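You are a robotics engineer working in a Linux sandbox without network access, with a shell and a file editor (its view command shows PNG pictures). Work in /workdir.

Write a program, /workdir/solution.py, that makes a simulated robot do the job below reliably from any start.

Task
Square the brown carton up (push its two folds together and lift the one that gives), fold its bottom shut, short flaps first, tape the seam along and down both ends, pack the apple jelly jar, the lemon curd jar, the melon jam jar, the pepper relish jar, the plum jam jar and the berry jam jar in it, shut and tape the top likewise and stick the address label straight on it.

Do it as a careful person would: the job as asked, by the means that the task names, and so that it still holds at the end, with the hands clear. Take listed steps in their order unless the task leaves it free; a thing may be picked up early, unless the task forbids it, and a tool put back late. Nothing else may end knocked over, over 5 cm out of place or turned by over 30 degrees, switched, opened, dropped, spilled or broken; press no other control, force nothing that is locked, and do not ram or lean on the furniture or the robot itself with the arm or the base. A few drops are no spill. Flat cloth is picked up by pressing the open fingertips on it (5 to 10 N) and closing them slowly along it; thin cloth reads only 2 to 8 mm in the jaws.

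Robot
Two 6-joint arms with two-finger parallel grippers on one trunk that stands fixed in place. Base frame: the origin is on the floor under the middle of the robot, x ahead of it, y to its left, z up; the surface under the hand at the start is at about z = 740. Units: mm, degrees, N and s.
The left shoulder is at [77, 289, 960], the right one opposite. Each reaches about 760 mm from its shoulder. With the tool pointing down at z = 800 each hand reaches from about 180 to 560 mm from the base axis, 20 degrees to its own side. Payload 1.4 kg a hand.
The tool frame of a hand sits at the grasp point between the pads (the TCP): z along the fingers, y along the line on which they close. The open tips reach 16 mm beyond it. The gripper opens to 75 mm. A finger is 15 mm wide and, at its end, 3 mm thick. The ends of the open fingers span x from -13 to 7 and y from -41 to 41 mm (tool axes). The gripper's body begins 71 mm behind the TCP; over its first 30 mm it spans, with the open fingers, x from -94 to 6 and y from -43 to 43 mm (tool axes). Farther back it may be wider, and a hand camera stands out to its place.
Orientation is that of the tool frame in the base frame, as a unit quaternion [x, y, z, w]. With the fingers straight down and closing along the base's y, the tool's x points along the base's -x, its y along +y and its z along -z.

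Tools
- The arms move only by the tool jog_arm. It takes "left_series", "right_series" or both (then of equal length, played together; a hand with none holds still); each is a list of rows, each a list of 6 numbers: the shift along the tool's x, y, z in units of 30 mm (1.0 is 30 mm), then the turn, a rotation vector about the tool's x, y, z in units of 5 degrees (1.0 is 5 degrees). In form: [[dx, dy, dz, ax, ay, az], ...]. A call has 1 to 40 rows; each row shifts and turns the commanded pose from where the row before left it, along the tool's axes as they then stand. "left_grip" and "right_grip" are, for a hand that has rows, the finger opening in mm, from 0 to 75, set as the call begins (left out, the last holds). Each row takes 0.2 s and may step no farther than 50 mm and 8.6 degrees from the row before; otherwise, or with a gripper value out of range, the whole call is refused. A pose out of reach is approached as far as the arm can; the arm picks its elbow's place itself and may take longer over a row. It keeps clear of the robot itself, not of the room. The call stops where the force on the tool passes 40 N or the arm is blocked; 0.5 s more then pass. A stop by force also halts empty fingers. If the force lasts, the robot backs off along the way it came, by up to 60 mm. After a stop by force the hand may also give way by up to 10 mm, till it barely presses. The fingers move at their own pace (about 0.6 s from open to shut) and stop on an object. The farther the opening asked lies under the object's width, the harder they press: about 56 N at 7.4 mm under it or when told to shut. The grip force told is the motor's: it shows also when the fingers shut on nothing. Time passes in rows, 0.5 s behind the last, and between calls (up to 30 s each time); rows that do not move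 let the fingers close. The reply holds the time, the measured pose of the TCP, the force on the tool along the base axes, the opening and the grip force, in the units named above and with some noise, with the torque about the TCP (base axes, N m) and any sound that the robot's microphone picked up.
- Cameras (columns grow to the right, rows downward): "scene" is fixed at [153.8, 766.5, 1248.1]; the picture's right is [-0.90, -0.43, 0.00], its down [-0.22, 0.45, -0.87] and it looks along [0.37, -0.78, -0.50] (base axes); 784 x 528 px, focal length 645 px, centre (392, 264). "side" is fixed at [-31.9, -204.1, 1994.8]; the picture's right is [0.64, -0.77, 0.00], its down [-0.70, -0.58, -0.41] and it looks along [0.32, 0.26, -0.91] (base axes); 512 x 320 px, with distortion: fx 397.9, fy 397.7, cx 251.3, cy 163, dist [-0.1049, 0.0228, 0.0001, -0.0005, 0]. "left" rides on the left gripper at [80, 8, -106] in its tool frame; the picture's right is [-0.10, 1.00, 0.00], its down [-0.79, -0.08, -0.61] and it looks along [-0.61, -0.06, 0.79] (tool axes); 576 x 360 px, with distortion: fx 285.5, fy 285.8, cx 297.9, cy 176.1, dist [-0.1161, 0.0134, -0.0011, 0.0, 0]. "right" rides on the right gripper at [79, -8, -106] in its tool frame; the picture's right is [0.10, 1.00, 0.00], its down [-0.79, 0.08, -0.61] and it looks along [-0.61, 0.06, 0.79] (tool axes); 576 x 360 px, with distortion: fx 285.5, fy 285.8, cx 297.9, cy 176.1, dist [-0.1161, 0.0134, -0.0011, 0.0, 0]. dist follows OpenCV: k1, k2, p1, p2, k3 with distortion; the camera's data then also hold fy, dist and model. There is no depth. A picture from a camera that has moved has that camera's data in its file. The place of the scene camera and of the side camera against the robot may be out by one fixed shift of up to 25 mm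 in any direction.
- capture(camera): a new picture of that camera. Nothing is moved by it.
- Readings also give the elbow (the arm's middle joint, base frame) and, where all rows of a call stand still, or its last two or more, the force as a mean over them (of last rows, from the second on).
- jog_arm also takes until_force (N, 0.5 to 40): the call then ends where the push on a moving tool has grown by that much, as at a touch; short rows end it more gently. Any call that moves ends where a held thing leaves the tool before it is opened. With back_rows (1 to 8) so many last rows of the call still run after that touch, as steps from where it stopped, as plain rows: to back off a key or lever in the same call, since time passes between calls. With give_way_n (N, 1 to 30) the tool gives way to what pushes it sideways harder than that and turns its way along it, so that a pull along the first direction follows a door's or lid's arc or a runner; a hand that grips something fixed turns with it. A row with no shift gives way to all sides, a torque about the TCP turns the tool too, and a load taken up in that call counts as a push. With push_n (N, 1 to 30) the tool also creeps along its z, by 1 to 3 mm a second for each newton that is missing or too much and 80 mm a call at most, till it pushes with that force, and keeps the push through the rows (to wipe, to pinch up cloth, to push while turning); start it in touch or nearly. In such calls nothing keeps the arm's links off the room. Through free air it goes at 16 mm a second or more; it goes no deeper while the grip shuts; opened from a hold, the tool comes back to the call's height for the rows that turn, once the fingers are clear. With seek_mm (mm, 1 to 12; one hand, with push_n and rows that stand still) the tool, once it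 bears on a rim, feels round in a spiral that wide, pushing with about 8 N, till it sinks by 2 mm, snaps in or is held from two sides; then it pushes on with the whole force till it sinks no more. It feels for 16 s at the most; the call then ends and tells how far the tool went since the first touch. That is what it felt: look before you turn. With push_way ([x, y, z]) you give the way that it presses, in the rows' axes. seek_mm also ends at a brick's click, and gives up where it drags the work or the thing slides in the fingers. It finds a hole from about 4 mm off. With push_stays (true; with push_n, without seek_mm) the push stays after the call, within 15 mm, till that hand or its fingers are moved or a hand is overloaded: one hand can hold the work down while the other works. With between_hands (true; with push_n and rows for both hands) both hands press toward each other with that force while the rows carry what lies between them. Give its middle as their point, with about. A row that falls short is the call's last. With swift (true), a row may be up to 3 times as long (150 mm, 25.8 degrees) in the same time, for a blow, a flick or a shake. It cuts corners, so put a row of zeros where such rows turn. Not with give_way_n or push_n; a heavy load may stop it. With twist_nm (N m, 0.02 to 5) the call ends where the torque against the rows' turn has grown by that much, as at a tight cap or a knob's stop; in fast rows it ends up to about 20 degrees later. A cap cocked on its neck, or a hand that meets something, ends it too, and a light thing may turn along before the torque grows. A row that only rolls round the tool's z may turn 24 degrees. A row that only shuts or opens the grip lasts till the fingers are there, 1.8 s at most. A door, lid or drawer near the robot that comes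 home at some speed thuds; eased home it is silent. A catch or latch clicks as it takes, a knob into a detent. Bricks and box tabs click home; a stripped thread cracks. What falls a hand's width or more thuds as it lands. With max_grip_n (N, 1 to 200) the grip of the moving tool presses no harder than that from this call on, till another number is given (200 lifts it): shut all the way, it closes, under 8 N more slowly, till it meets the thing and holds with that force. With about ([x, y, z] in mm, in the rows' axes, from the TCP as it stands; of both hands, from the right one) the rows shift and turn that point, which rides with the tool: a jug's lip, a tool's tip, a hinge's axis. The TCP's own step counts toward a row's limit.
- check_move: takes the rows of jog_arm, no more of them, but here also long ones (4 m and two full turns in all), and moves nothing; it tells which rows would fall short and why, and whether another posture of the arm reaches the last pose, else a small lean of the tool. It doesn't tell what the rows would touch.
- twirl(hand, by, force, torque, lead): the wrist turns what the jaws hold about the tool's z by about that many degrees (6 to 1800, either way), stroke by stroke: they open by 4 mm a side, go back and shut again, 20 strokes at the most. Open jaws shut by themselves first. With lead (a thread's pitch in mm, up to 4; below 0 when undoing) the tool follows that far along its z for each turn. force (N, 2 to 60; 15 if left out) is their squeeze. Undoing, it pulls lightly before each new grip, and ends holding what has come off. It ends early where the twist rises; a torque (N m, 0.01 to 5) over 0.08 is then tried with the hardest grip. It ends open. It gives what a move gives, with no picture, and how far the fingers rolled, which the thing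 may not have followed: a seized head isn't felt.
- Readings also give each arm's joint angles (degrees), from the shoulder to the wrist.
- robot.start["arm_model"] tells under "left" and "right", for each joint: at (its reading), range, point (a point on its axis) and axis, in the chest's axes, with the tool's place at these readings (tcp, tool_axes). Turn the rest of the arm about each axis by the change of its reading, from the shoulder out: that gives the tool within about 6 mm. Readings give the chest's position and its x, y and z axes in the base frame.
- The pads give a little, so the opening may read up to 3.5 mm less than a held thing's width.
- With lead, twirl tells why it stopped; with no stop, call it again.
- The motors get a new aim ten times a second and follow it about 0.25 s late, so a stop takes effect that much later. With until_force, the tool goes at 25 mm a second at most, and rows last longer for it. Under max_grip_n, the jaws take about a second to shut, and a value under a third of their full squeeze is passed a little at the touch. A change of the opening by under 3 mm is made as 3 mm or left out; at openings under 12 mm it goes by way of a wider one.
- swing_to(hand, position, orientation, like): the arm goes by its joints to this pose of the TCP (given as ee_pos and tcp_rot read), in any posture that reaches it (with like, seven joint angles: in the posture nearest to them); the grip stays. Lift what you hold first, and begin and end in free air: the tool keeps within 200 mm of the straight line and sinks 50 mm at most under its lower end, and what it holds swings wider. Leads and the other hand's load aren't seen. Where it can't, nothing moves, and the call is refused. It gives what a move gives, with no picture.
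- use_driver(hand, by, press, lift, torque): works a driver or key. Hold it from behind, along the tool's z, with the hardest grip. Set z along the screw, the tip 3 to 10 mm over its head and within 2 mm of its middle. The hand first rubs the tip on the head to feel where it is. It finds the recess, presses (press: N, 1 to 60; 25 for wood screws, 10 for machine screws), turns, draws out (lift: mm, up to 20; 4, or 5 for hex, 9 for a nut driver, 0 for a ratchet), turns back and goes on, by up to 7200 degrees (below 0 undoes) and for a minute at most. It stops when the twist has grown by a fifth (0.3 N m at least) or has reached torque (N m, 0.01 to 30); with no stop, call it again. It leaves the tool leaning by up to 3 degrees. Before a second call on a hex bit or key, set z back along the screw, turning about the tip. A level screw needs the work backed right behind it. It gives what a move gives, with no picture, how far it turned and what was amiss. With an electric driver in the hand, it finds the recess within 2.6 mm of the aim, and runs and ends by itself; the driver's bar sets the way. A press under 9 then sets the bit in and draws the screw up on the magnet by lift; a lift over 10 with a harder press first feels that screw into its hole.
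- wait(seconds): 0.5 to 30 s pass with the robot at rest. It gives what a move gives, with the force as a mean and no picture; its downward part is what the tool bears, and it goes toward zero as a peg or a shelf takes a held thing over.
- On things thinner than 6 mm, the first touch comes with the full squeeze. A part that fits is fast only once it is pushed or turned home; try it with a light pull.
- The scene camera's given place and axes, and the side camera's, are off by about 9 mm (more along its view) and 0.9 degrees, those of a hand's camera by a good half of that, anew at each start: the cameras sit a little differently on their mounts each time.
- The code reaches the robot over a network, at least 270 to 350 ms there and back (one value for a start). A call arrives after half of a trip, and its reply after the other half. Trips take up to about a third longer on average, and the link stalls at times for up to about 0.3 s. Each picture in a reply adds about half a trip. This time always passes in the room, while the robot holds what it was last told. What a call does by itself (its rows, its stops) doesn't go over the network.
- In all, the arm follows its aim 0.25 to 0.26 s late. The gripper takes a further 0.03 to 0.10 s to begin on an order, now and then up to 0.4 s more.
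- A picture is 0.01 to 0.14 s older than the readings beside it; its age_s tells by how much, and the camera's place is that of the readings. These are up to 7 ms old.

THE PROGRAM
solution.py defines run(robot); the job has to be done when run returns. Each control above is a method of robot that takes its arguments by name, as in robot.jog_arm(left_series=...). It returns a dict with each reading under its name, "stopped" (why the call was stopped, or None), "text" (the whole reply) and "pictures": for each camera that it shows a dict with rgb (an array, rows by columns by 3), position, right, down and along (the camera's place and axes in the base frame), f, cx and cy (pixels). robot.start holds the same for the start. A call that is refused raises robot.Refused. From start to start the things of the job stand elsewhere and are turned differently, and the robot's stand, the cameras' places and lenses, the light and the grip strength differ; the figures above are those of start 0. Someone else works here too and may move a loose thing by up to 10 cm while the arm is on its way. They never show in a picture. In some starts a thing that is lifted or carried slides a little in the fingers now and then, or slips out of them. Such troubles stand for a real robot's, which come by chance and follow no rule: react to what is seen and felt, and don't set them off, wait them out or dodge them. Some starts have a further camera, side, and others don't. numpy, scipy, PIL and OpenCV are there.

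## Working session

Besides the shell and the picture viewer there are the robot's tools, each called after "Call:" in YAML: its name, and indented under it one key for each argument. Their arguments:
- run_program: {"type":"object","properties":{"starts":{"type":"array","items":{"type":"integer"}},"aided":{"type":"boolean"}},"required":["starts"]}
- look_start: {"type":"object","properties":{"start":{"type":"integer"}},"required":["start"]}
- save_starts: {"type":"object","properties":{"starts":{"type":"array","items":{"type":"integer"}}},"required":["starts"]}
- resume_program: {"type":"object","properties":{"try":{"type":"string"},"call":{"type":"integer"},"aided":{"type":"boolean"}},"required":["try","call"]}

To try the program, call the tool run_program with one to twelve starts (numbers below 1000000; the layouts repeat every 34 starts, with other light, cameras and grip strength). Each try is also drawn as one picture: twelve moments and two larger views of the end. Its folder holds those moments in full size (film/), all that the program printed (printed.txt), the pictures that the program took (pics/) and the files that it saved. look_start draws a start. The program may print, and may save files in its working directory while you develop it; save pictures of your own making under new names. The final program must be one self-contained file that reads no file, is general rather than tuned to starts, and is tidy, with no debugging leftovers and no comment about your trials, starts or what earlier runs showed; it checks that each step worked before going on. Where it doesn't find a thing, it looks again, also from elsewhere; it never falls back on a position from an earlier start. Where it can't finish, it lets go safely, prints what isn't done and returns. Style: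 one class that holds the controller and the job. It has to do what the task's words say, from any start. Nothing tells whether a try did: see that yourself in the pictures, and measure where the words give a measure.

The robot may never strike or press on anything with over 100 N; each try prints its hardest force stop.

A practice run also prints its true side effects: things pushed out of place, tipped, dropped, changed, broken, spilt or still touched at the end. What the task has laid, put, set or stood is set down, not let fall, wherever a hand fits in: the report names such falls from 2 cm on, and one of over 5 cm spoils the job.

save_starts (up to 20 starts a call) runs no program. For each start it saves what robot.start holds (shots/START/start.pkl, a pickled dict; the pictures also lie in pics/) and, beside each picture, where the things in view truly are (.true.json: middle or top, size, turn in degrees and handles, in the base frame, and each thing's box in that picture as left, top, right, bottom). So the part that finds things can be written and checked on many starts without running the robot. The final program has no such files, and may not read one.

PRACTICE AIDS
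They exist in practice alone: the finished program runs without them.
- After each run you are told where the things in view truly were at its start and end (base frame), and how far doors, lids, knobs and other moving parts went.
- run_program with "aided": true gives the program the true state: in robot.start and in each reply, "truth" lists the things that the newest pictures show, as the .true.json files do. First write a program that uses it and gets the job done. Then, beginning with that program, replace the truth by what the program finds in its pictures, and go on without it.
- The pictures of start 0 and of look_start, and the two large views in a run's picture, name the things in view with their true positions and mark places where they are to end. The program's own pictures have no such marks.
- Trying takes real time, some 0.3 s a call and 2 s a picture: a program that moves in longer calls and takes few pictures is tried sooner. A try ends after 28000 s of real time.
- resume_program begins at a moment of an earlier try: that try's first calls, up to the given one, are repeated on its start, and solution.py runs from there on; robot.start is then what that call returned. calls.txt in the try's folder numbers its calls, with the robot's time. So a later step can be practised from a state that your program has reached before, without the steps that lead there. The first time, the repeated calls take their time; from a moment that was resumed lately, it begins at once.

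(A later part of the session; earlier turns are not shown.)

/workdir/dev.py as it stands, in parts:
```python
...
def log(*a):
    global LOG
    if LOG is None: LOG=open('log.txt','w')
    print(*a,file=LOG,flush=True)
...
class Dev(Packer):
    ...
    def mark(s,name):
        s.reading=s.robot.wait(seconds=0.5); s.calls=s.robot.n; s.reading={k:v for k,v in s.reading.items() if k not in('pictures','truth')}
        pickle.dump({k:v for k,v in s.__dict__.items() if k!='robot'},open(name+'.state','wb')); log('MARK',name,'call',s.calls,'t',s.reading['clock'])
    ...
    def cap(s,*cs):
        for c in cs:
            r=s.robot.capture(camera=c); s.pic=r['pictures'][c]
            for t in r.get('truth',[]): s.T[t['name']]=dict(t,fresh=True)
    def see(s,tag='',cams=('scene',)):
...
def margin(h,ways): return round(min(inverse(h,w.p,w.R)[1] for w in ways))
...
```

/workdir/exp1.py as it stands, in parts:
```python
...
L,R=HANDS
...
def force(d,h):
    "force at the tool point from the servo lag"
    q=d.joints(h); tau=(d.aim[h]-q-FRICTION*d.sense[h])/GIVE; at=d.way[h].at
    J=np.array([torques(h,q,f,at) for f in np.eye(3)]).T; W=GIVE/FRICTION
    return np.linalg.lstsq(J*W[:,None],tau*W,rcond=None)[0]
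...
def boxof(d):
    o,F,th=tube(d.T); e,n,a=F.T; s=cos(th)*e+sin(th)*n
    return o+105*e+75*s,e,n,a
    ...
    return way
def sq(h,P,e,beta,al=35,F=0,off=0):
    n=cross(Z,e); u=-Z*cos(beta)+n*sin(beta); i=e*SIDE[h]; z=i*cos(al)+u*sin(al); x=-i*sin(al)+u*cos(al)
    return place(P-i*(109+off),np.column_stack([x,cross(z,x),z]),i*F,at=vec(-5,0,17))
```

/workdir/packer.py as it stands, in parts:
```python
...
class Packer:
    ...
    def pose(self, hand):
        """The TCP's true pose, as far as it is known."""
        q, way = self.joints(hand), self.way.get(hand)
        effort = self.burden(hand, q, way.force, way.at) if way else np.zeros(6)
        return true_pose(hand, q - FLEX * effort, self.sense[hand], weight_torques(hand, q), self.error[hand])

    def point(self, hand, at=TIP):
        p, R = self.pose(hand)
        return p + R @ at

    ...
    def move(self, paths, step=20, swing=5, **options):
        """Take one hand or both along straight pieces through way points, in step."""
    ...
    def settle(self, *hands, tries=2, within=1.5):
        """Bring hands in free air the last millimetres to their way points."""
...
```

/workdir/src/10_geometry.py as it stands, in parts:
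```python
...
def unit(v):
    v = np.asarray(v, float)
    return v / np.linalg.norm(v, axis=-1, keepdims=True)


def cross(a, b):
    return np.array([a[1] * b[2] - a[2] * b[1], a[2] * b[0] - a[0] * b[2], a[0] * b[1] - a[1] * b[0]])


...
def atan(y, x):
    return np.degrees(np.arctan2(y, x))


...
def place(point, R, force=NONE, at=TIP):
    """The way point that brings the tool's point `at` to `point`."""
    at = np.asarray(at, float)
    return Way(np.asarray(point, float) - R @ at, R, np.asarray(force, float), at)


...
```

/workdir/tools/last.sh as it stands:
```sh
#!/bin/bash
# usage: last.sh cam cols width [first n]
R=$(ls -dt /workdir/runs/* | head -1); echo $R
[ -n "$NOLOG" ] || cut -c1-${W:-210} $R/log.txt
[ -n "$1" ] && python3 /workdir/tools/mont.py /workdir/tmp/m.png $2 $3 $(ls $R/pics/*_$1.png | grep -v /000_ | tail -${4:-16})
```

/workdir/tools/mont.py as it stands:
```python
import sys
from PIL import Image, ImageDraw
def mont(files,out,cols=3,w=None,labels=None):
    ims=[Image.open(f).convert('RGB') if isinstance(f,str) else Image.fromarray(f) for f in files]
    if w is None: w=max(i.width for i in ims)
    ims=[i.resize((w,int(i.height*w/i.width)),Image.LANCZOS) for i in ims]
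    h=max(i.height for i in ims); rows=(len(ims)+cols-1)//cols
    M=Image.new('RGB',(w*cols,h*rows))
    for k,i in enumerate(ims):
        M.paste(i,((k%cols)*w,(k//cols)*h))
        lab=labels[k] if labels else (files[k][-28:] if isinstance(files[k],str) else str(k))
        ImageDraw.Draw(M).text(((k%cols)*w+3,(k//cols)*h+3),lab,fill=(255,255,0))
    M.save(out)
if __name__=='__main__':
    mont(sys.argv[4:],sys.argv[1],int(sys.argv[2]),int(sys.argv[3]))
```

```bash
cd /workdir; cut -c1-200 runs/065_start0/log.txt | head -50; cat > solution.py <<'E'
import sys; sys.path.insert(0,'/workdir')
from exp1 import *
@safe
def run(robot):
    d=Dev(robot,'065_start0/flip0')
    for k,(b0,b1,up,zq,top) in enumerate(((62,-28,0,819,902),(62,-28,20,814,872))):
        d.see('look',('scene','side')); c,e,n,a=boxof(d); e=unit(e*[1,1,0]); log(c,e,a)
        P=c-a*up
        log([margin(h,[sq(h,P,e,b0)]) for h in HANDS])
        d.move({h:[sq(h,P+Z*20,e,b0/2,off=35),sq(h,P,e,b0,off=20)] for h in HANDS},grip={L:50,R:50}); d.settle(L,R)
        d.move({h:[sq(h,P,e,b0,off=3),sq(h,P,e,b0,F=9)] for h in HANDS},step=4); d.see('squeeze'); log([(d.point(h)-P,force(d,h)) for h in HANDS])
        Q=vec(430,0,zq)
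        def at(t,z,F=9):
            az=atan(e[1],e[0])*(1-t)-90*t; M=P*(1-t)+Q*t; M[2]=z
            return {h:[sq(h,M,rz(az)[:,0],b0+(b1-b0)*t,F=F)] for h in HANDS}
        for t,z in ((0,P[2]+20),(.2,top),(.45,top+5),(.7,top-10),(1,Q[2]+15),(1,Q[2]-4)):
            d.move(at(t,z),step=8,swing=3)
            d.see((t,z)); log([(d.point(h),force(d,h)) for h in HANDS])
        d.move(at(1,Q[2]-2,0),step=4); d.move({h:[sq(h,Q,-Y,b1,off=20),sq(h,Q+Z*30,-Y,0,off=40)] for h in HANDS},step=8); d.see('free'); d.mark(f'flip{k+1}')
E
```

```text
resumed 064_start0/nogun drift [array([0.1, 0.2, 0. ]), array([-0.1,  0. , -0.2])]
T look root=[329.0, 20.0, 866.0] yaw=-79.0 tilt=90 fbf=90 lbf=90 ltf=-0 lw=87 rbf=90 rw=87
[404.1  31.9 865.8] [ 0.2 -1.  -0. ] [-0. -0.  1.]
[33, 34]
T squeeze root=[329.0, 15.0, 866.0] yaw=-76.0 tilt=90 fbf=90 lbf=90 ltf=-0 lw=87 rbf=90 rtf=1 rw=87
[(array([-19.4, 111.2,  -1.5]), array([ 1.8, -6.6, -1.6])), (array([  24.7, -111.6,   -2. ]), array([-1.6,  3.5,  1.2]))]
T (1, np.float64(881.0)) root=[336.0, -1.0, 866.0] yaw=-87.0 tilt=90 bbf=90 lbf=90 ltf=-0 lw=87 rbf=90 rtf=1 rw=87
[array([-0.7, -5.7,  0.1]), array([-0.7,  2.9,  1.1])]
T (1, np.float64(862.0)) root=[336.0, -1.0, 866.0] yaw=-88.0 tilt=90 bbf=90 lbf=90 ltf=-0 lw=87 rbf=90 rtf=1 rw=87
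[array([-0.5, -5.6, -0.2]), array([-0.7,  3.4,  0.9])]
T free root=[336.0, -1.0, 866.0] yaw=-88.0 tilt=90 bbf=90 lbf=90 ltf=-0 lw=87 rbf=90 rtf=1 rw=87
MARK flip0 call 488 t 842.4
T look root=[336.0, -1.0, 866.0] yaw=-88.0 tilt=90 bbf=90 lbf=90 ltf=-0 lw=87 rbf=90 rtf=1 rw=87
[413.1  -1.5 866. ] [ 0. -1.  0.] [0. 0. 1.]
[14, 17]
T squeeze root=[342.0, -5.0, 867.0] yaw=-86.0 tilt=90 bbf=90 lbf=90 ltf=-0 lw=87 rbf=90 rtf=1 rw=87
[(array([  1.8, 112.9,   2. ]), array([ 4.4, -9. , -2.1])), (array([  11.1, -114.3,    1.1]), array([-3.5,  2.3,  1.4]))]
T (0, np.float64(885.9706987654446)) root=[340.0, -4.0, 887.0] yaw=-87.0 tilt=90 fbf=90 lbf=90 ltf=-0 lw=87 rbf=90 rtf=1 rw=87
[array([ 2.9, -8.1, -1.4]), array([-5.7,  0.3,  2.5])]
T (0.2, 902) root=[332.0, -5.0, 866.0] yaw=-87.0 tilt=90 bbf=90 fbf=90 lbf=90 ltf=-0 lw=87 rbf=90 rw=87
[array([-1.4, -4.5,  0.1]), array([-2.5,  2.8,  1.8])]
T (0.45, 907) root=[332.0, -5.0, 866.0] yaw=-87.0 tilt=90 bbf=90 fbf=90 lbf=90 ltf=-0 lw=87 rbf=90 rw=87
[array([-1.5, -3.9,  1.4]), array([-1.4,  3.1,  2.7])]
T (0.7, 892) root=[332.0, -4.0, 866.0] yaw=-87.0 tilt=90 bbf=90 lbf=90 ltf=-0 lw=87 rbf=90 rtf=1 rw=87
[array([-0.8, -4.2,  1.4]), array([-0.6,  3.7,  1.9])]
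T (1, np.float64(834.0)) root=[332.0, -2.0, 866.0] yaw=-87.0 tilt=90 bbf=90 lbf=90 ltf=-0 lw=87 rbf=90 rtf=1 rw=87
[array([ 0. , -5.3,  0.8]), array([0.3, 4. , 1.5])]
T (1, np.float64(815.0)) root=[332.0, -2.0, 866.0] yaw=-87.0 tilt=90 btf=1 lbf=90 ltf=-0 lw=87 rbf=90 rtf=1 rw=87
[array([-0.1, -5.2,  0.5]), array([-0.8,  3.7,  1.5])]
T free root=[332.0, -2.0, 866.0] yaw=-87.0 tilt=90 bbf=90 lbf=90 ltf=-0 lw=87 rbf=90 rtf=1 rw=87
MARK flip1 call 511 t 878.1
T look root=[332.0, -2.0, 866.0] yaw=-87.0 tilt=90 bbf=90 lbf=90 ltf=-0 lw=87 rbf=90 rtf=1 rw=87
[408.4  -2.1 866. ] [ 0. -1. -0.] [ 0. -0.  1.]
[5, 12]
T squeeze root=[335.0, -6.0, 866.0] yaw=-86.0 tilt=90 bbf=90 lbf=90 ltf=-0 lw=87 rbf=90 rtf=1 rw=87
[(array([  1.7, 112.6,   0.5]), array([ 5.1, -9.5, -3. ])), (array([  13.1, -114.1,    2.6]), array([-2.1,  3.5,  0.6]))]
T (0, np.float64(865.968277893064)) root=[333.0, -5.0, 886.0] yaw=-86.0 tilt=91 bbf=90 lbf=90 ltf=-0 lw=87 rbf=90 rtf=1 rw=87
[array([ 3. , -8. , -1.4]), array([-3.9,  1.6,  1.9])]
T (0.2, 872) root=[338.0, -8.0, 866.0] yaw=-85.0 tilt=90 bbf=90 lbf=90 ltf=-0 lw=87 rbf=90 rtf=1 rw=87
[array([-0. , -5.6, -0.7]), array([-3.2,  2.2,  2.5])]
T (0.45, 877) root=[338.0, -6.0, 866.0] yaw=-86.0 tilt=90 bbf=90 lbf=90 ltf=-0 lw=87 rbf=90 rtf=1 rw=87
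[array([-0.4, -5. ,  0.2]), array([-1.9,  2.8,  2.4])]
T (0.7, 862) root=[337.0, -4.0, 866.0] yaw=-87.0 tilt=90 bbf=90 lbf=90 ltf=-0 lw=87 rbf=90 rtf=1 rw=87
[array([-0.4, -4.7,  1.1]), array([-0.8,  3.4,  2.1])]
T (1, np.float64(829.0)) root=[337.0, -2.0, 866.0] yaw=-87.0 tilt=90 bbf=89 lbf=90 ltf=-0 lw=87 rbf=90 rtf=1 rw=87
[array([-0.1, -5.3,  0.5]), array([-0.1,  4. ,  1.1])]
T (1, np.float64(810.0)) root=[337.0, -2.0, 866.0] yaw=-87.0 tilt=90 btf=1 lbf=90 ltf=-0 lw=87 rbf=90 rtf=1 rw=87
[array([-0.4, -5.3,  0.3]), array([-1. ,  3.7,  1.2])]
T free root=[337.0, -2.0, 866.0] yaw=-87.0 tilt=90 lbf=90 ltf=-0 lw=87 rbf=90 rtf=1 rw=87
MARK flip2 call 534 t 913.9
```

Call:
resume_program:
  try: "065_start0"
  call: 488
  aided: true

```text
start 0: the program ran to its end; ended at 916 s after 46 calls; force stops 0; side effects: none; picture: runs/066_start0/film.png
truly, at the start (base frame, mm): brown carton middle [380.0, 230.0, 742.0], turned -90.0 degrees; apple jelly jar middle [265.0, -85.0, 761.0], turned -99.0 degrees; brown carton inside top [335.0, 230.0, 818.0], turned -90.0 degrees; lemon curd jar middle [234.0, -181.0, 761.0], turned -174.0 degrees; melon jam jar middle [347.0, -85.0, 761.0], turned -81.0 degrees; pepper relish jar middle [356.0, -225.0, 761.0], turned -9.0 degrees; plum jam jar middle [450.0, -66.0, 761.0], turned -143.0 degrees; berry jam jar middle [552.0, 11.0, 761.0], turned 52.0 degrees; address label middle [550.0, -160.0, 815.0], turned -90.0 degrees; brown carton back bottom flap middle [291.0, 80.0, 751.0], turned to 0.0 degrees (shut 90.0, open 0.0); brown carton back wall middle [380.0, 80.0, 751.0], turned to 178.0 degrees (shut 90.0, open 0.0); brown carton right bottom flap middle [295.0, 50.0, 744.0], turned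 to -0.0 degrees (shut 90.0, open 0.0); brown carton right wall middle [380.0, 50.0, 744.0], turned to 2.0 degrees (shut 90.0, open 0.0); brown carton front bottom flap middle [291.0, 230.0, 742.0], turned to 0.0 degrees (shut 90.0, open 0.0); brown carton back top flap middle [469.0, 80.0, 751.0], turned to 0.0 degrees (shut 90.0, open 0.0); brown carton left bottom flap middle [295.0, 260.0, 748.0], turned to 0.0 degrees (shut 90.0, open 0.0)
truly, at the end (base frame, mm): brown carton middle [342.0, -2.0, 866.0], turned -88.0 degrees; apple jelly jar middle [265.0, -85.0, 761.0], turned -99.0 degrees; brown carton inside top [419.0, 1.0, 911.0], turned -88.0 degrees; lemon curd jar middle [234.0, -181.0, 761.0], turned -174.0 degrees; melon jam jar middle [355.0, -401.0, 761.0], turned -136.0 degrees; pepper relish jar middle [356.0, -225.0, 761.0], turned -9.0 degrees; plum jam jar middle [454.0, -405.0, 761.0], turned 171.0 degrees; berry jam jar middle [556.0, -376.0, 761.0], turned 9.0 degrees; address label middle [550.0, -159.0, 815.0], turned -90.0 degrees; brown carton right wall middle [423.0, -109.0, 866.0], turned to 87.4 degrees (shut 90.0, open 0.0); brown carton left wall middle [415.0, 104.0, 866.0], turned to 87.4 degrees (shut 90.0, open 0.0); brown carton left top flap middle [415.0, 103.0, 782.0], turned to 1.3 degrees (shut 90.0, open 0.0); brown carton right top flap middle [423.0, -109.0, 782.0], turned to 0.7 degrees (shut 90.0, open 0.0); brown carton right bottom flap middle [423.0, -71.0, 913.0], turned to 89.7 degrees (shut 90.0, open 0.0); brown carton left bottom flap middle [415.0, 66.0, 913.0], turned to 89.7 degrees (shut 90.0, open 0.0); brown carton back bottom flap middle [458.0, -4.0, 918.0], turned to 89.4 degrees (shut 90.0,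 open 0.0)
truly, parts that move: brown carton back bottom flap turns from 90 (shut) to 0 (open) degrees: 0 at the start, 0 to 89.8 on the way, 89.4 at the end; brown carton back wall turns from 90 (shut) to 0 (open) degrees: 178 at the start, 92.6 to 178 on the way, 92.6 at the end; brown carton right bottom flap turns from 90 (shut) to 0 (open) degrees: -0 at the start, -0 to 89.7 on the way, 89.7 at the end; brown carton right wall turns from 90 (shut) to 0 (open) degrees: 2 at the start, 2 to 87.4 on the way, 87.4 at the end; brown carton front bottom flap turns from 90 (shut) to 0 (open) degrees: 0 at the start, 0 to 90 on the way, 89.8 at the end; brown carton back top flap turns from 90 (shut) to 0 (open) degrees: 0 at the start, 0 to 1.2 on the way, 1.2 at the end; brown carton left bottom flap turns from 90 (shut) to 0 (open) degrees: 0 at the start, 0 to 89.7 on the way, 89.7 at the end; brown carton left wall turns from 90 (shut) to 0 (open) degrees: 87.4 at the start, 87.4 to 87.4 on the way, 87.4 at the end
```

```bash
cd /workdir; W=230 tools/last.sh scene 4 390 16
```

```text
/workdir/runs/066_start0
resumed 065_start0/flip0 drift [array([0.1, 0.2, 0.2]), array([0.2, 0.1, 0. ])]
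T look root=[336.0, -1.0, 866.0] yaw=-88.0 tilt=90 bbf=90 lbf=90 ltf=-0 lw=87 rbf=90 rtf=1 rw=87
[413.1  -1.5 866. ] [ 0. -1.  0.] [0. 0. 1.]
[14, 17]
T squeeze root=[340.0, -6.0, 867.0] yaw=-87.0 tilt=90 bbf=90 lbf=90 ltf=-0 lw=87 rbf=90 rtf=1 rw=87
[(array([  3. , 112.3,   6.2]), array([  5.3, -14.1,  -2.8])), (array([  12.1, -115.7,    4.1]), array([-1.6,  9. ,  0.1]))]
T (0, np.float64(885.9706987654446)) root=[337.0, -3.0, 886.0] yaw=-87.0 tilt=91 bbf=90 lbf=90 ltf=-0 lw=87 rbf=90 rtf=1 rw=87
[(array([414.2, 112.7, 886.3]), array([  3.1, -12.5,  -1. ])), (array([ 422.7, -115.2,  887.8]), array([-3.9,  6.4,  1.8]))]
T (0.2, 902) root=[326.0, -4.0, 866.0] yaw=-87.0 tilt=90 bbf=90 fbf=90 lbf=90 lw=87 rbf=90 rtf=1 rw=87
[(array([420.6, 112.5, 907.3]), array([-1.3, -9.3,  0.3])), (array([ 424.3, -114.5,  904.5]), array([-4.7,  5.2,  3.3]))]
T (0.45, 907) root=[326.0, -4.0, 866.0] yaw=-87.0 tilt=90 bbf=90 fbf=90 lbf=90 lw=87 rbf=90 rtf=1 rw=87
[(array([423.6, 111.7, 909.2]), array([-1.8, -8.2,  1.7])), (array([ 425.2, -114.7,  907.7]), array([-2.6,  6.5,  3.4]))]
T (0.7, 892) root=[327.0, -2.0, 866.0] yaw=-87.0 tilt=90 bbf=90 lbf=90 ltf=-0 lw=87 rbf=90 rtf=1 rw=87
[(array([428.2, 112.7, 891.8]), array([-0.9, -8.8,  2.2])), (array([ 434.3, -113.1,  901.7]), array([-1.6,  8. ,  1.1]))]
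T (1, np.float64(834.0)) root=[334.0, 5.0, 866.0] yaw=-87.0 tilt=90 bbf=90 lbf=90 ltf=-0 lw=87 rbf=90 rtf=1 rw=87
[(array([432. , 119.7, 830.5]), array([  0.2, -11.1,   2.1])), (array([ 436.8, -104.9,  888.3]), array([  0.1,  13.8, -11.5]))]
T (1, np.float64(815.0)) root=[331.0, 2.0, 867.0] yaw=-87.0 tilt=90 bw=93 lbf=90 ltf=2 lw=87 rbf=90 rtf=1 rw=87
[(array([433.9, 117.1, 813.1]), array([ -0.7, -10.8,   0.7])), (array([ 433.8, -107.5,  824.9]), array([-1.9,  8.8, -3.3]))]
T free root=[331.0, 0.0, 866.0] yaw=-87.0 tilt=90 bw=93 lbf=90 ltf=2 lw=87 rbf=90 rtf=1 rw=87
MARK flip1 call 511 t 879.2
T look root=[331.0, 0.0, 866.0] yaw=-87.0 tilt=90 bw=93 lbf=90 ltf=2 lw=87 rbf=90 rtf=1 rw=87
[408.    0.4 866.1] [ 0. -1.  0.] [0. 0. 1.]
[4, 13]
T squeeze root=[336.0, -3.0, 867.0] yaw=-86.0 tilt=90 bbf=90 lbf=90 ltf=2 lw=87 rbf=90 rtf=1 rw=87
[(array([  1.2, 112.5,   0.4]), array([  6.4, -14.8,  -4.3])), (array([  13.2, -114.6,    3.3]), array([-2.3,  8. ,  0.6]))]
T (0, np.float64(866.073923788969)) root=[335.0, -3.0, 887.0] yaw=-86.0 tilt=90 bbf=90 lbf=90 ltf=2 lw=87 rbf=90 rtf=1 rw=87
[(array([409.2, 113.3, 865.5]), array([  5.1, -13.8,  -2. ])), (array([ 421.8, -113.6,  869.7]), array([-3.1,  7.2,  0.8]))]
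T (0.2, 872) root=[343.0, -6.0, 866.0] yaw=-86.0 tilt=90 bbf=90 lbf=90 ltf=1 lw=87 rbf=90 rtf=1 rw=87
[(array([416.6, 112.4, 876.4]), array([-3.4, -7.3,  1.9])), (array([ 426.7, -114.5,  882.2]), array([-5.4,  5.3,  2.8]))]
T (0.45, 877) root=[345.0, -5.0, 866.0] yaw=-86.0 tilt=90 fbf=90 lbf=90 ltf=1 lw=87 rbf=90 rtf=1 rw=87
[(array([422. , 112.2, 877.3]), array([-2.2, -7.8,  2.4])), (array([ 425.6, -114.6,  881.5]), array([-2.8,  6.5,  3.4]))]
T (0.7, 862) root=[344.0, -3.0, 866.0] yaw=-87.0 tilt=90 bbf=90 lbf=90 ltf=1 lw=87 rbf=90 rtf=1 rw=87
[(array([428.9, 112. , 861.1]), array([-0.7, -9. ,  1.7])), (array([ 427.5, -114.5,  867.3]), array([-1.3,  7.4,  2.9]))]
T (1, np.float64(829.0)) root=[342.0, -2.0, 867.0] yaw=-88.0 tilt=90 bw=93 lbf=90 ltf=1 lw=87 rbf=90 rtf=1 rw=87
[(array([433.8, 111.9, 828. ]), array([ 0.2, -9.6,  1.5])), (array([ 430.3, -114.4,  835.8]), array([-0.2,  8. ,  2.3]))]
T (1, np.float64(810.0)) root=[342.0, -2.0, 866.0] yaw=-88.0 tilt=90 btf=1 lbf=90 ltf=1 lw=87 rbf=90 rtf=1 rw=87
[(array([434.9, 111.4, 808.5]), array([-0.5, -9.5,  1.1])), (array([ 432.8, -114.1,  815.7]), array([-0.7,  7.9,  2.2]))]
T free root=[342.0, -2.0, 866.0] yaw=-88.0 tilt=90 bbf=89 lbf=90 ltf=1 lw=87 rbf=90 rtf=1 rw=87
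MARK flip2 call 534 t 915.8
```

View /workdir/tmp/m.png

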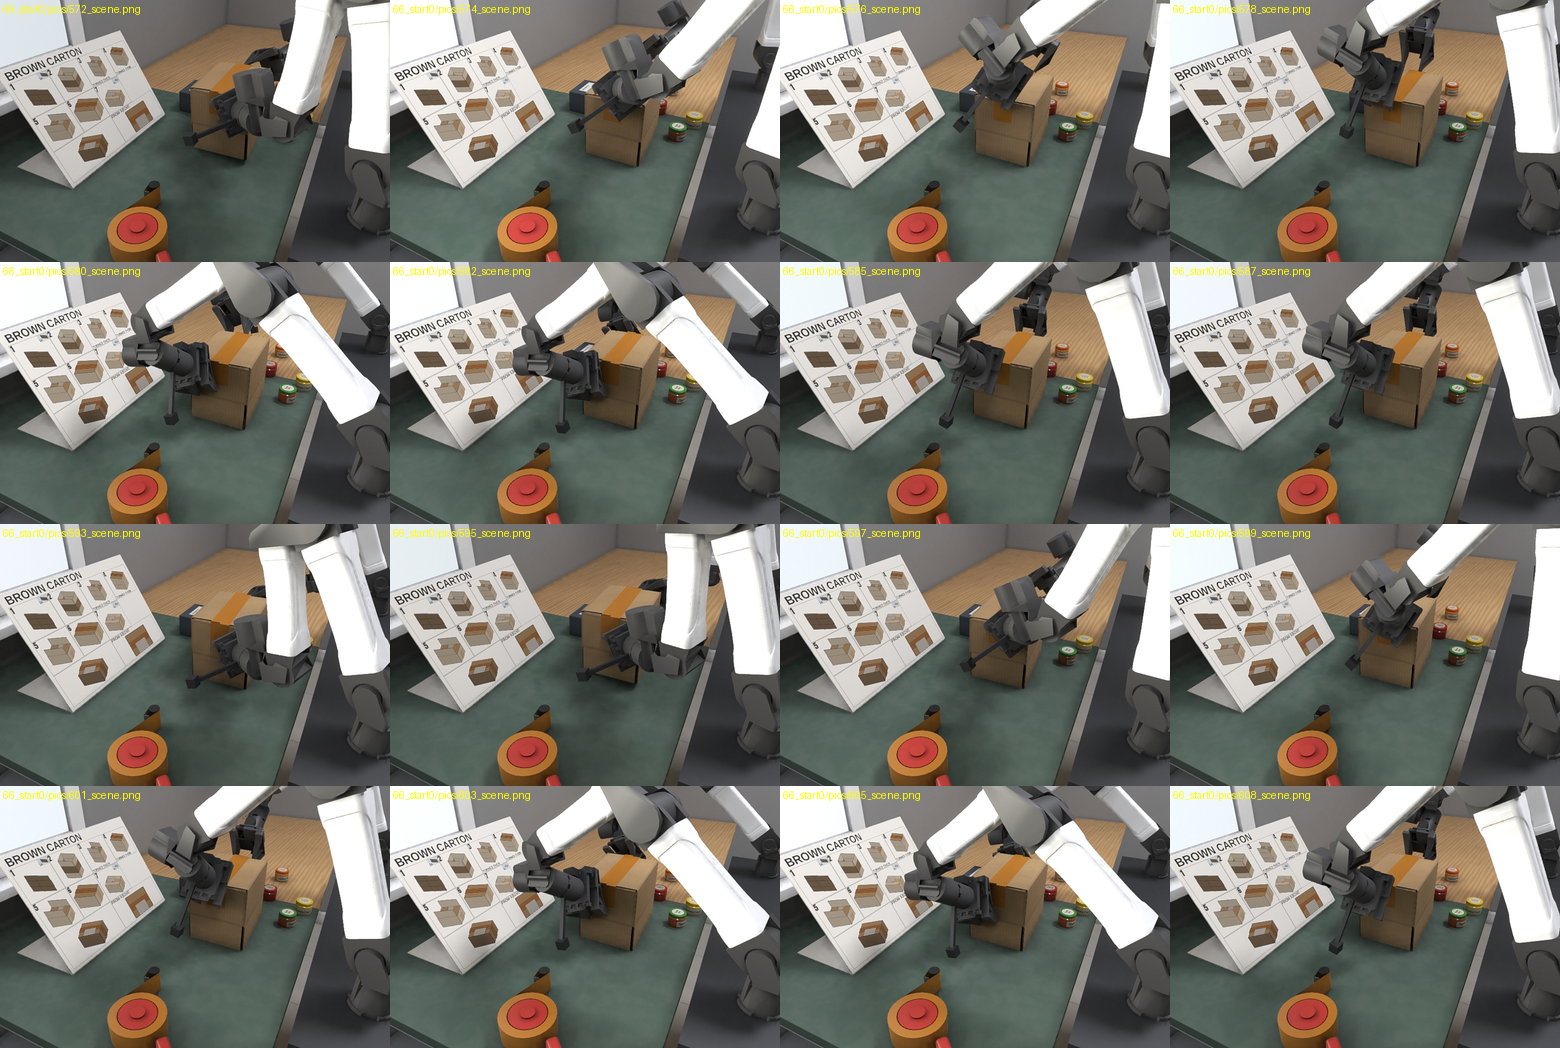

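```bash
cd /workdir; cat > solution.py <<'E'
import sys; sys.path.insert(0,'/workdir')
from exp1 import *
@safe
def run(robot):
    d=Dev(robot,'065_start0/flip0')
    for k,(b0,al,op) in enumerate(((45,35,50),(45,20,70))):
        d.see('look',('scene','side')); c,e,n,a=boxof(d); e=unit(e*[1,1,0]); log(c,e,a)
        P=c
        log([margin(h,[sq(h,P,e,b0,al)]) for h in HANDS])
        d.move({h:[sq(h,P+Z*20,e,b0/2,al,off=35),sq(h,P,e,b0,al,off=20)] for h in HANDS},grip={L:op,R:op}); d.settle(L,R)
        d.move({h:[sq(h,P,e,b0,al,off=6),sq(h,P,e,b0,al,F=8,off=3)] for h in HANDS},step=4); d.see('squeeze')
        for b,z in ((0,15),(0,30),(3,30),(6,30),(10,30),(15,30),(20,30),(30,30),(0,0)):
            d.move({h:[sq(h,P+Z*z,e,b0-b,al,F=8,off=3)] for h in HANDS},step=4,swing=1.5)
            d.see((b,z)); log([(d.point(h),force(d,h),d.pose(h)[1][:,1]@e*op) for h in HANDS])
        d.move({h:[sq(h,P,e,b0,al,off=20),sq(h,P+Z*30,e,20,off=40)] for h in HANDS},step=8)
E
```

```text
(no output)
```

Call:
resume_program:
  try: "065_start0"
  call: 488
  aided: true

```text
start 0: the program ran to its end; ended at 919 s after 51 calls; force stops 0; side effects: none; picture: runs/067_start0/film.png
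truly, at the start (base frame, mm): brown carton middle [380.0, 230.0, 742.0], turned -90.0 degrees; apple jelly jar middle [265.0, -85.0, 761.0], turned -99.0 degrees; brown carton inside top [335.0, 230.0, 818.0], turned -90.0 degrees; lemon curd jar middle [234.0, -181.0, 761.0], turned -174.0 degrees; melon jam jar middle [347.0, -85.0, 761.0], turned -81.0 degrees; pepper relish jar middle [356.0, -225.0, 761.0], turned -9.0 degrees; plum jam jar middle [450.0, -66.0, 761.0], turned -143.0 degrees; berry jam jar middle [552.0, 11.0, 761.0], turned 52.0 degrees; address label middle [550.0, -160.0, 815.0], turned -90.0 degrees; brown carton back bottom flap middle [291.0, 80.0, 751.0], turned to 0.0 degrees (shut 90.0, open 0.0); brown carton back wall middle [380.0, 80.0, 751.0], turned to 178.0 degrees (shut 90.0, open 0.0); brown carton right bottom flap middle [295.0, 50.0, 744.0], turned to -0.0 degrees (shut 90.0, open 0.0); brown carton right wall middle [380.0, 50.0, 744.0], turned to 2.0 degrees (shut 90.0, open 0.0); brown carton front bottom flap middle [291.0, 230.0, 742.0], turned to 0.0 degrees (shut 90.0, open 0.0); brown carton back top flap middle [469.0, 80.0, 751.0], turned to 0.0 degrees (shut 90.0, open 0.0); brown carton left bottom flap middle [295.0, 260.0, 748.0], turned to 0.0 degrees (shut 90.0, open 0.0)
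truly, at the end (base frame, mm): brown carton middle [327.0, -10.0, 866.0], turned -84.0 degrees; apple jelly jar middle [265.0, -85.0, 761.0], turned -99.0 degrees; brown carton inside top [403.0, -1.0, 911.0], turned -84.0 degrees; lemon curd jar middle [234.0, -181.0, 761.0], turned -174.0 degrees; melon jam jar middle [355.0, -401.0, 761.0], turned -136.0 degrees; pepper relish jar middle [356.0, -225.0, 761.0], turned -9.0 degrees; plum jam jar middle [454.0, -405.0, 761.0], turned 171.0 degrees; berry jam jar middle [556.0, -376.0, 761.0], turned 9.0 degrees; address label middle [550.0, -159.0, 815.0], turned -90.0 degrees; brown carton right wall middle [416.0, -111.0, 866.0], turned to 87.4 degrees (shut 90.0, open 0.0); brown carton left wall middle [392.0, 102.0, 866.0], turned to 87.4 degrees (shut 90.0, open 0.0); brown carton right bottom flap middle [413.0, -73.0, 913.0], turned to 89.7 degrees (shut 90.0, open 0.0); brown carton left bottom flap middle [395.0, 64.0, 913.0], turned to 89.7 degrees (shut 90.0, open 0.0); brown carton right top flap middle [415.0, -110.0, 782.0], turned to 0.7 degrees (shut 90.0, open 0.0); brown carton left top flap middle [392.0, 102.0, 782.0], turned to -0.1 degrees (shut 90.0, open 0.0); brown carton back bottom flap middle [443.0, -3.0, 918.0], turned to 89.3 degrees (shut 90.0, open 0.0)
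truly, parts that move: brown carton back bottom flap turns from 90 (shut) to 0 (open) degrees: 0 at the start, 0 to 89.7 on the way, 89.3 at the end; brown carton back wall turns from 90 (shut) to 0 (open) degrees: 178 at the start, 178 to 178 on the way, 178 at the end; brown carton right bottom flap turns from 90 (shut) to 0 (open) degrees: -0 at the start, -0 to 89.7 on the way, 89.7 at the end; brown carton right wall turns from 90 (shut) to 0 (open) degrees: 2 at the start, 2 to 87.4 on the way, 87.4 at the end; brown carton front bottom flap turns from 90 (shut) to 0 (open) degrees: 0 at the start, 0 to 89.9 on the way, 89.8 at the end; brown carton back top flap turns from 90 (shut) to 0 (open) degrees: 0 at the start, 0 to 0 on the way, 0 at the end; brown carton left bottom flap turns from 90 (shut) to 0 (open) degrees: 0 at the start, 0 to 89.7 on the way, 89.7 at the end; brown carton left wall turns from 90 (shut) to 0 (open) degrees: 87.4 at the start, 87.4 to 87.4 on the way, 87.4 at the end
```

```bash
cd /workdir; W=190 tools/last.sh | sed 's/array//g; s/np.float64//g; s/ [a-z]*f=-*[0-9]*//g; s/ [a-z]w=[0-9]*//g'
```

```text
/workdir/runs/067_start0
resumed 065_start0/flip0 drift [([0.1, 0.2, 0.2]), ([0.2, 0.1, 0. ])]
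T look root=[336.0, -1.0, 866.0] yaw=-88.0 tilt=90
[413.1  -1.5 866. ] [ 0. -1.  0.] [0. 0. 1.]
[22, 26]
T squeeze root=[338.0, -6.0, 866.0] yaw=-85.0 tilt=90
T (0, 15) root=[339.0, -6.0, 866.0] yaw=-85.0 tilt=90
[(([410.7, 112.3, 885. ]), ([  2.3, -10.4,  -1.8]), (-0.15270428411669365)), (([ 421.9, -115.5,  883.2]), ([-2.7,  5.3,  1.9]), (0.030898341066001846)
T (0, 30) root=[339.0, -6.0, 866.0] yaw=-85.0 tilt=90
[(([410.6, 112.1, 898. ]), ([ 1.2, -9.4, -1. ]), (-0.11587470364717546)), (([ 421.1, -115.6,  897.4]), ([-2.8,  5.2,  2. ]), (0.11172847635076638))]
T (3, 30) root=[339.0, -6.0, 866.0] yaw=-85.0 tilt=90
[(([410.6, 111.9, 898. ]), ([-2.4, -6.1,  1.9]), (0.14039403012526894)), (([ 420.7, -115.5,  898.2]), ([-4.2,  3.8,  3.2]), (0.34709528891634894))]
T (6, 30) root=[339.0, -6.0, 866.0] yaw=-85.0 tilt=90
[(([410.4, 111.8, 898.6]), ([-2.6, -6. ,  1.7]), (0.08035102123103299)), (([ 419.9, -115. ,  898.7]), ([-5. ,  2.8,  4.3]), (0.42587474038086587))]
T (10, 30) root=[339.0, -7.0, 866.0] yaw=-85.0 tilt=90
[(([410.3, 111.5, 900.8]), ([-1.4, -6.9,  1.2]), (0.15774088134049477)), (([ 420.9, -115. ,  898.6]), ([-4. ,  3.5,  4.1]), (0.35346946348150227))]
T (15, 30) root=[339.0, -7.0, 866.0] yaw=-85.0 tilt=90
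[(([410.3, 111.2, 897.9]), ([-2.5, -5.6,  2.5]), (0.14772397519071576)), (([ 419.2, -115.5,  899.2]), ([-3.1,  4.6,  3.1]), (0.19128676406557388))]
T (20, 30) root=[339.0, -7.0, 866.0] yaw=-85.0 tilt=90
[(([409.1, 111.1, 898.2]), ([-1. , -7. ,  1.2]), (0.522155416275129)), (([ 419.3, -115.5,  898.4]), ([-2.9,  4.4,  3.9]), (0.3854942234205168))]
T (30, 30) root=[339.0, -7.0, 866.0] yaw=-85.0 tilt=90
[(([409.5, 110.7, 898.1]), ([-1. , -6.7,  1.4]), (0.5426468521236114)), (([ 419.8, -115.2,  898.6]), ([-1.8,  5.2,  3.3]), (0.36016396662274197))]
T (0, 0) root=[341.0, -5.0, 866.0] yaw=-86.0 tilt=90
[(([409.6, 112.3, 867.9]), ([  3.4, -11.3,  -2. ]), (-0.010769631748971274)), (([ 429.4, -114. ,  884.4]), ([-1.6,  7. , -1.8]), (-0.00398478974024654
T look root=[339.0, -4.0, 866.0] yaw=-86.0 tilt=90
[415.9  -2.3 866.1] [ 0.1 -1.  -0. ] [-0. -0.  1.]
[23, 19]
T squeeze root=[342.0, -9.0, 867.0] yaw=-85.0 tilt=90
T (0, 15) root=[345.0, -8.0, 886.0] yaw=-85.0 tilt=90
[(([406.2, 109.8, 878.5]), ([ 1.8, -9.4,  0.1]), (0.2696293637872271)), (([ 429. , -115.6,  885.1]), ([-2. ,  5.6,  0.7]), (-0.41863028874424885))]
T (0, 30) root=[343.0, -8.0, 900.0] yaw=-85.0 tilt=90
[(([405.2, 110.2, 891.7]), ([ 1.7, -9.2,  0.6]), (0.3366981649723818)), (([ 427.7, -115.6,  899.6]), ([-2.2,  5.4,  0.5]), (-0.5052864792668116))]
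T (3, 30) root=[343.0, -8.0, 904.0] yaw=-85.0 tilt=93
[(([405.4, 110. , 891.1]), ([ 0.8, -7.9,  1.5]), (0.6416009710365853)), (([ 428. , -115.8,  900.1]), ([-2.5,  5.2,  0.8]), (-0.4733462967528765))]
T (6, 30) root=[344.0, -7.0, 908.0] yaw=-85.0 tilt=96
[(([405.6, 109.5, 890.7]), ([-0.1, -6.9,  1.8]), (0.3263898250698589)), (([ 428.8, -115.7,  901.3]), ([-2.2,  5.4,  1. ]), (-0.2083971812452217))]
T (10, 30) root=[345.0, -8.0, 912.0] yaw=-85.0 tilt=99
[(([404.5, 109.4, 890.7]), ([ 0.4, -7.4,  1.3]), (0.6347091942022061)), (([ 430. , -115.5,  900.7]), ([-2.8,  4.7,  1.1]), (-0.23122796101962223))]
T (15, 30) root=[342.0, -6.0, 912.0] yaw=-86.0 tilt=107
[(([410.1, 110.4, 896.3]), ([-0.7, -7.1,  0.8]), (0.0500965824516046)), (([ 424.8, -115.7,  896.2]), ([-1.6,  5.4,  1.7]), (-0.24466176998597283))]
T (20, 30) root=[310.0, -11.0, 866.0] yaw=-84.0 tilt=90
[(([409.9, 109.6, 901.1]), ([ 0.5, -8.4, -0.4]), (0.41829890333774356)), (([ 425.7, -115.5,  896.6]), ([-1.5,  5.2,  2. ]), (-0.0038791702043737635))]
T (30, 30) root=[311.0, -11.0, 866.0] yaw=-84.0 tilt=90
[(([408.9, 109.6, 897.4]), ([-0.1, -7.5,  0.4]), (0.40352759255951404)), (([ 427.3, -115.3,  897.9]), ([-1.9,  4.9,  2.1]), (-0.03988621164833612))]
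T (0, 0) root=[333.0, -10.0, 866.0] yaw=-83.0 tilt=91
[(([422.2, 110.1, 904.3]), ([  7.4, -17.6,  -8.3]), (-1.0715796684892334)), (([ 439.9, -114.6,  894.6]), ([-2.9,  6.3, -3.9]), (-0.7167697685481306))]
```

```bash
cd /workdir; cat > solution.py <<'E'
import sys; sys.path.insert(0,'/workdir')
from exp1 import *
@safe
def run(robot):
    d=Dev(robot,'065_start0/flip0')
    for k,(b0,al,op,roll) in enumerate(((45,8,50,0),(45,14,50,0),(45,20,0,0),(45,25,0,70),(45,35,50,0))):
        d.cap('scene'); c,e,n,a=boxof(d); e=unit(e*[1,1,0]); P=c
        def s(h,P,F=0,off=0):
            w=sq(h,P,e,b0,al,F,off); return place(w.p+w.R@w.at,w.R@rz(roll*SIDE[h]),w.force,w.at)
        m=[margin(h,[s(h,P)]) for h in HANDS]; log('==',b0,al,op,roll,m)
        if min(m)<0: continue
        d.move({h:[s(h,P,off=20)] for h in HANDS},grip={L:op,R:op}); d.settle(L,R)
        d.move({h:[s(h,P,off=6),s(h,P,F=14,off=2)] for h in HANDS},step=4)
        for F in (14,10,7,5,3.5,2):
            d.move({h:[s(h,P+Z*16,F=F,off=2)] for h in HANDS},step=4)
            d.cap('scene'); z=boxof(d)[0][2]; log(F,round(z),[round(d.point(h)[1],1) for h in HANDS],[round(force(d,h)[1],1) for h in HANDS])
            if z<870: break
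        d.move({h:[s(h,P,off=3),s(h,P,off=25)] for h in HANDS},step=8)
E
```

```text
(no output)
```

Call:
resume_program:
  try: "065_start0"
  call: 488
  aided: true

```text
start 0: the program ran to its end; ended at 926 s after 62 calls; force stops 0; side effects: none; picture: runs/068_start0/film.png
truly, at the start (base frame, mm): brown carton middle [380.0, 230.0, 742.0], turned -90.0 degrees; apple jelly jar middle [265.0, -85.0, 761.0], turned -99.0 degrees; brown carton inside top [335.0, 230.0, 818.0], turned -90.0 degrees; lemon curd jar middle [234.0, -181.0, 761.0], turned -174.0 degrees; melon jam jar middle [347.0, -85.0, 761.0], turned -81.0 degrees; pepper relish jar middle [356.0, -225.0, 761.0], turned -9.0 degrees; plum jam jar middle [450.0, -66.0, 761.0], turned -143.0 degrees; berry jam jar middle [552.0, 11.0, 761.0], turned 52.0 degrees; address label middle [550.0, -160.0, 815.0], turned -90.0 degrees; brown carton back bottom flap middle [291.0, 80.0, 751.0], turned to 0.0 degrees (shut 90.0, open 0.0); brown carton back wall middle [380.0, 80.0, 751.0], turned to 178.0 degrees (shut 90.0, open 0.0); brown carton right bottom flap middle [295.0, 50.0, 744.0], turned to -0.0 degrees (shut 90.0, open 0.0); brown carton right wall middle [380.0, 50.0, 744.0], turned to 2.0 degrees (shut 90.0, open 0.0); brown carton front bottom flap middle [291.0, 230.0, 742.0], turned to 0.0 degrees (shut 90.0, open 0.0); brown carton back top flap middle [469.0, 80.0, 751.0], turned to 0.0 degrees (shut 90.0, open 0.0); brown carton left bottom flap middle [295.0, 260.0, 748.0], turned to 0.0 degrees (shut 90.0, open 0.0)
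truly, at the end (base frame, mm): brown carton middle [345.0, -21.0, 866.0], turned -77.0 degrees; apple jelly jar middle [265.0, -85.0, 761.0], turned -99.0 degrees; brown carton inside top [419.0, -3.0, 911.0], turned -77.0 degrees; lemon curd jar middle [234.0, -181.0, 761.0], turned -174.0 degrees; melon jam jar middle [355.0, -401.0, 761.0], turned -136.0 degrees; pepper relish jar middle [356.0, -225.0, 761.0], turned -9.0 degrees; plum jam jar middle [454.0, -405.0, 761.0], turned 171.0 degrees; berry jam jar middle [556.0, -376.0, 761.0], turned 9.0 degrees; address label middle [550.0, -159.0, 815.0], turned -90.0 degrees; brown carton left wall middle [396.0, 98.0, 866.0], turned to 87.4 degrees (shut 90.0, open 0.0); brown carton right wall middle [445.0, -110.0, 866.0], turned to 87.4 degrees (shut 90.0, open 0.0); brown carton right bottom flap middle [438.0, -73.0, 913.0], turned to 89.7 degrees (shut 90.0, open 0.0); brown carton left bottom flap middle [403.0, 60.0, 913.0], turned to 89.7 degrees (shut 90.0, open 0.0); brown carton left top flap middle [396.0, 98.0, 782.0], turned to -0.1 degrees (shut 90.0, open 0.0); brown carton right top flap middle [445.0, -110.0, 782.0], turned to 0.7 degrees (shut 90.0, open 0.0); brown carton front bottom flap middle [382.0, -12.0, 917.0], turned to 89.8 degrees (shut 90.0, open 0.0)
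truly, parts that move: brown carton back bottom flap turns from 90 (shut) to 0 (open) degrees: 0 at the start, 0 to 89.7 on the way, 89.4 at the end; brown carton back wall turns from 90 (shut) to 0 (open) degrees: 178 at the start, 178 to 178 on the way, 178 at the end; brown carton right bottom flap turns from 90 (shut) to 0 (open) degrees: -0 at the start, -0 to 89.7 on the way, 89.7 at the end; brown carton right wall turns from 90 (shut) to 0 (open) degrees: 2 at the start, 2 to 87.4 on the way, 87.4 at the end; brown carton front bottom flap turns from 90 (shut) to 0 (open) degrees: 0 at the start, 0 to 89.9 on the way, 89.8 at the end; brown carton back top flap turns from 90 (shut) to 0 (open) degrees: 0 at the start, 0 to 0 on the way, 0 at the end; brown carton left bottom flap turns from 90 (shut) to 0 (open) degrees: 0 at the start, 0 to 89.7 on the way, 89.7 at the end; brown carton left wall turns from 90 (shut) to 0 (open) degrees: 87.4 at the start, 87.4 to 87.4 on the way, 87.4 at the end
```

```bash
cd /workdir; W=190 tools/last.sh | sed 's/array//g; s/np.float64//g; s/ [a-z]*f=-*[0-9]*//g; s/ [a-z]w=[0-9]*//g'
```

```text
/workdir/runs/068_start0
resumed 065_start0/flip0 drift [([0.1, 0.2, 0.2]), ([0.2, 0.1, 0. ])]
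== 45 8 50 0 [11, 6]
14 878 [(111.4), (-112.8)] [(-17.1), (12.1)]
10 877 [(111.1), (-112.2)] [(-12.5), (8.2)]
7 878 [(110.8), (-111.8)] [(-9.0), (4.8)]
5 878 [(110.6), (-111.5)] [(-6.8), (2.4)]
3.5 878 [(110.5), (-111.8)] [(-5.4), (0.8)]
2 866 [(110.2), (-112.0)] [(-3.6), (-0.3)]
   UNREACH right [ 420.8 -152.9  864.1] [  -2.4   30.1  125.6   13.5    5.1 -122.2] -6
== 45 14 50 0 [21, 11]
14 883 [(111.2), (-114.1)] [(-16.6), (11.8)]
10 882 [(111.1), (-113.3)] [(-12.7), (7.7)]
7 882 [(110.7), (-112.9)] [(-9.1), (4.7)]
5 883 [(110.5), (-112.9)] [(-7.1), (2.5)]
3.5 881 [(109.9), (-113.0)] [(-5.2), (1.3)]
2 881 [(109.6), (-113.3)] [(-3.6), (-0.2)]
== 45 20 0 0 [20, 16]
14 882 [(109.4), (-114.9)] [(-17.5), (12.6)]
10 882 [(109.0), (-113.9)] [(-12.4), (7.9)]
7 881 [(108.5), (-113.7)] [(-8.7), (4.9)]
5 881 [(108.5), (-113.5)] [(-6.9), (2.9)]
3.5 883 [(107.8), (-113.8)] [(-4.8), (1.6)]
2 883 [(107.9), (-114.4)] [(-3.6), (0.6)]
== 45 25 0 70 [-17, -60]
== 45 35 50 0 [16, 25]
14 866 [(107.9), (-118.0)] [(-18.5), (12.5)]
```

```bash
cd /workdir; cat > tmp/t.py <<'E'
import sys; sys.path.insert(0,'/workdir')
from exp1 import *
for al in (10,14):
  for x in (360,400,440,480):
    for z in (815,866,905):
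        print(al,x,z,[min(margin(h,[sq(h,vec(x,0,z),-Y,b,al,off=o) for o in (0,15)]) for h in HANDS) for b in range(100,-61,-10)])
E
python3 tmp/t.py
```

```text
10 360 815 [-54, -43, -33, -21, -7, 8, 8, 8, 8, 8, 8, 8, 7, 7, 6, 6, 1]
10 360 866 [-49, -36, -23, -9, 7, 8, 8, 8, 8, 8, 8, 8, 7, 7, 6, 5, -5]
10 360 905 [-41, -26, -11, 5, 8, 8, 8, 8, 8, 8, 8, 8, 7, 7, 6, -1, -10]
10 400 815 [-43, -32, -21, -9, 4, 8, 8, 8, 8, 8, 8, 8, 7, 7, 7, 4, -8]
10 400 866 [-37, -24, -12, 2, 8, 8, 8, 8, 8, 8, 8, 8, 7, 7, 7, -2, -13]
10 400 905 [-30, -16, -2, 8, 8, 8, 8, 8, 8, 8, 8, 8, 7, 7, 3, -8, -18]
10 440 815 [-33, -22, -11, 1, 8, 8, 8, 8, 8, 8, 8, 8, 7, 7, 7, -7, -20]
10 440 866 [-28, -15, -3, 8, 8, 8, 8, 8, 8, 8, 8, 8, 7, 7, 1, -12, -24]
10 440 905 [-21, -7, 6, 8, 8, 8, 8, 8, 8, 8, 8, 8, 7, 7, -5, -17, -29]
10 480 815 [-24, -12, -2, 8, 8, 8, 8, 8, 8, 8, 8, 8, 7, 7, -5, -24, -40]
10 480 866 [-19, -6, 6, 8, 8, 8, 8, 8, 8, 8, 8, 8, 7, 4, -11, -28, -45]
10 480 905 [-13, 0, 8, 8, 8, 8, 8, 8, 8, 8, 8, 8, 7, -2, -17, -33, -49]
14 360 815 [-57, -47, -36, -23, -8, 8, 13, 13, 13, 12, 12, 12, 11, 11, 10, 9, 0]
14 360 866 [-52, -40, -26, -10, 7, 13, 13, 13, 13, 12, 12, 12, 11, 11, 10, 5, -6]
14 360 905 [-45, -29, -13, 5, 13, 13, 13, 13, 13, 12, 12, 12, 11, 11, 9, -2, -12]
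14 400 815 [-46, -35, -24, -11, 3, 13, 13, 13, 13, 12, 12, 12, 11, 11, 10, 3, -10]
14 400 866 [-40, -27, -14, 1, 13, 13, 13, 13, 13, 12, 12, 12, 11, 11, 8, -4, -15]
14 400 905 [-33, -18, -4, 12, 13, 13, 13, 13, 13, 12, 12, 12, 11, 11, 2, -9, -20]
14 440 815 [-35, -25, -13, -1, 13, 13, 13, 13, 12, 12, 12, 12, 11, 11, 6, -8, -23]
14 440 866 [-30, -17, -5, 9, 13, 13, 13, 13, 12, 12, 12, 12, 11, 11, 0, -14, -27]
14 440 905 [-24, -10, 4, 13, 13, 13, 13, 13, 12, 12, 12, 12, 11, 7, -6, -19, -32]
14 480 815 [-26, -15, -4, 9, 13, 13, 13, 13, 12, 12, 12, 12, 11, 10, -7, -31, -39]
14 480 866 [-21, -9, 4, 13, 13, 13, 13, 13, 12, 12, 12, 12, 11, 3, -13, -37, -45]
14 480 905 [-15, -2, 11, 13, 13, 13, 13, 13, 12, 12, 12, 12, 11, -3, -19, -41, -49]
```

```bash
cd /workdir; sed -i 's/def sq(h,P,e,beta,al=35/def sq(h,P,e,beta,al=12/; s/at=vec(-5,0,17))/at=vec(-8,0,16))/' exp1.py; cat > solution.py <<'E'
import sys; sys.path.insert(0,'/workdir')
from exp1 import *
@safe
def run(robot):
    d=Dev(robot,'065_start0/flip0')
    for k,(b0,b1,half) in enumerate(((62,-28,(126.5,53.5,77)),(62,-28,None))):
        d.see('look',('scene','side')); c,e,n,a=boxof(d); e=unit(e*[1,1,0]); log(c,e,a)
        P=c-n*15 if k==0 else c-a*22
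        pts=np.array([c+n*i*77+a*j for i in(-1,1) for j in(53.5,-126.5)])-P; m=cross(Z,e); pts=np.column_stack([pts@m,pts[:,2]])
        d.move({h:[sq(h,P+Z*20,e,b0/2,off=35),sq(h,P,e,b0,off=20)] for h in HANDS},grip={L:50,R:50}); d.settle(L,R)
        d.move({h:[sq(h,P,e,b0,off=5),sq(h,P,e,b0,F=8,off=1)] for h in HANDS},step=4); d.see('squeeze'); log([(d.point(h)-P,force(d,h)) for h in HANDS])
        Q=vec(440,0,0)
        def at(t,up,F=8,off=1):
            az=atan(e[1],e[0])*(1-t)-90*t; M=P*(1-t)+Q*t; M[2]=740+up-(pts[:,1]*cos(90*t)-pts[:,0]*sin(90*t)).min()
            return {h:[sq(h,M,rz(az)[:,0],b0+(b1-b0)*t,F=F,off=off)] for h in HANDS}
        def seq(*l): return {h:sum((x[h] for x in l),[]) for h in HANDS}
        d.move(at(0,12),step=6); d.see('up')
        for t0 in (0,.5):
            d.move(seq(*[at(t,12) for t in np.arange(.1,.55,.1)+t0]),step=8,swing=3); d.see(t0+.5); log([(d.point(h),force(d,h)) for h in HANDS])
        d.move(at(1,-3),step=4); d.see('down')
        d.move(seq(at(1,-2,0,4),at(1,0,0,20),at(1,30,0,40)),step=8); d.see('free'); d.mark(f'flip{k+1}')
E
```

```text
(no output)
```

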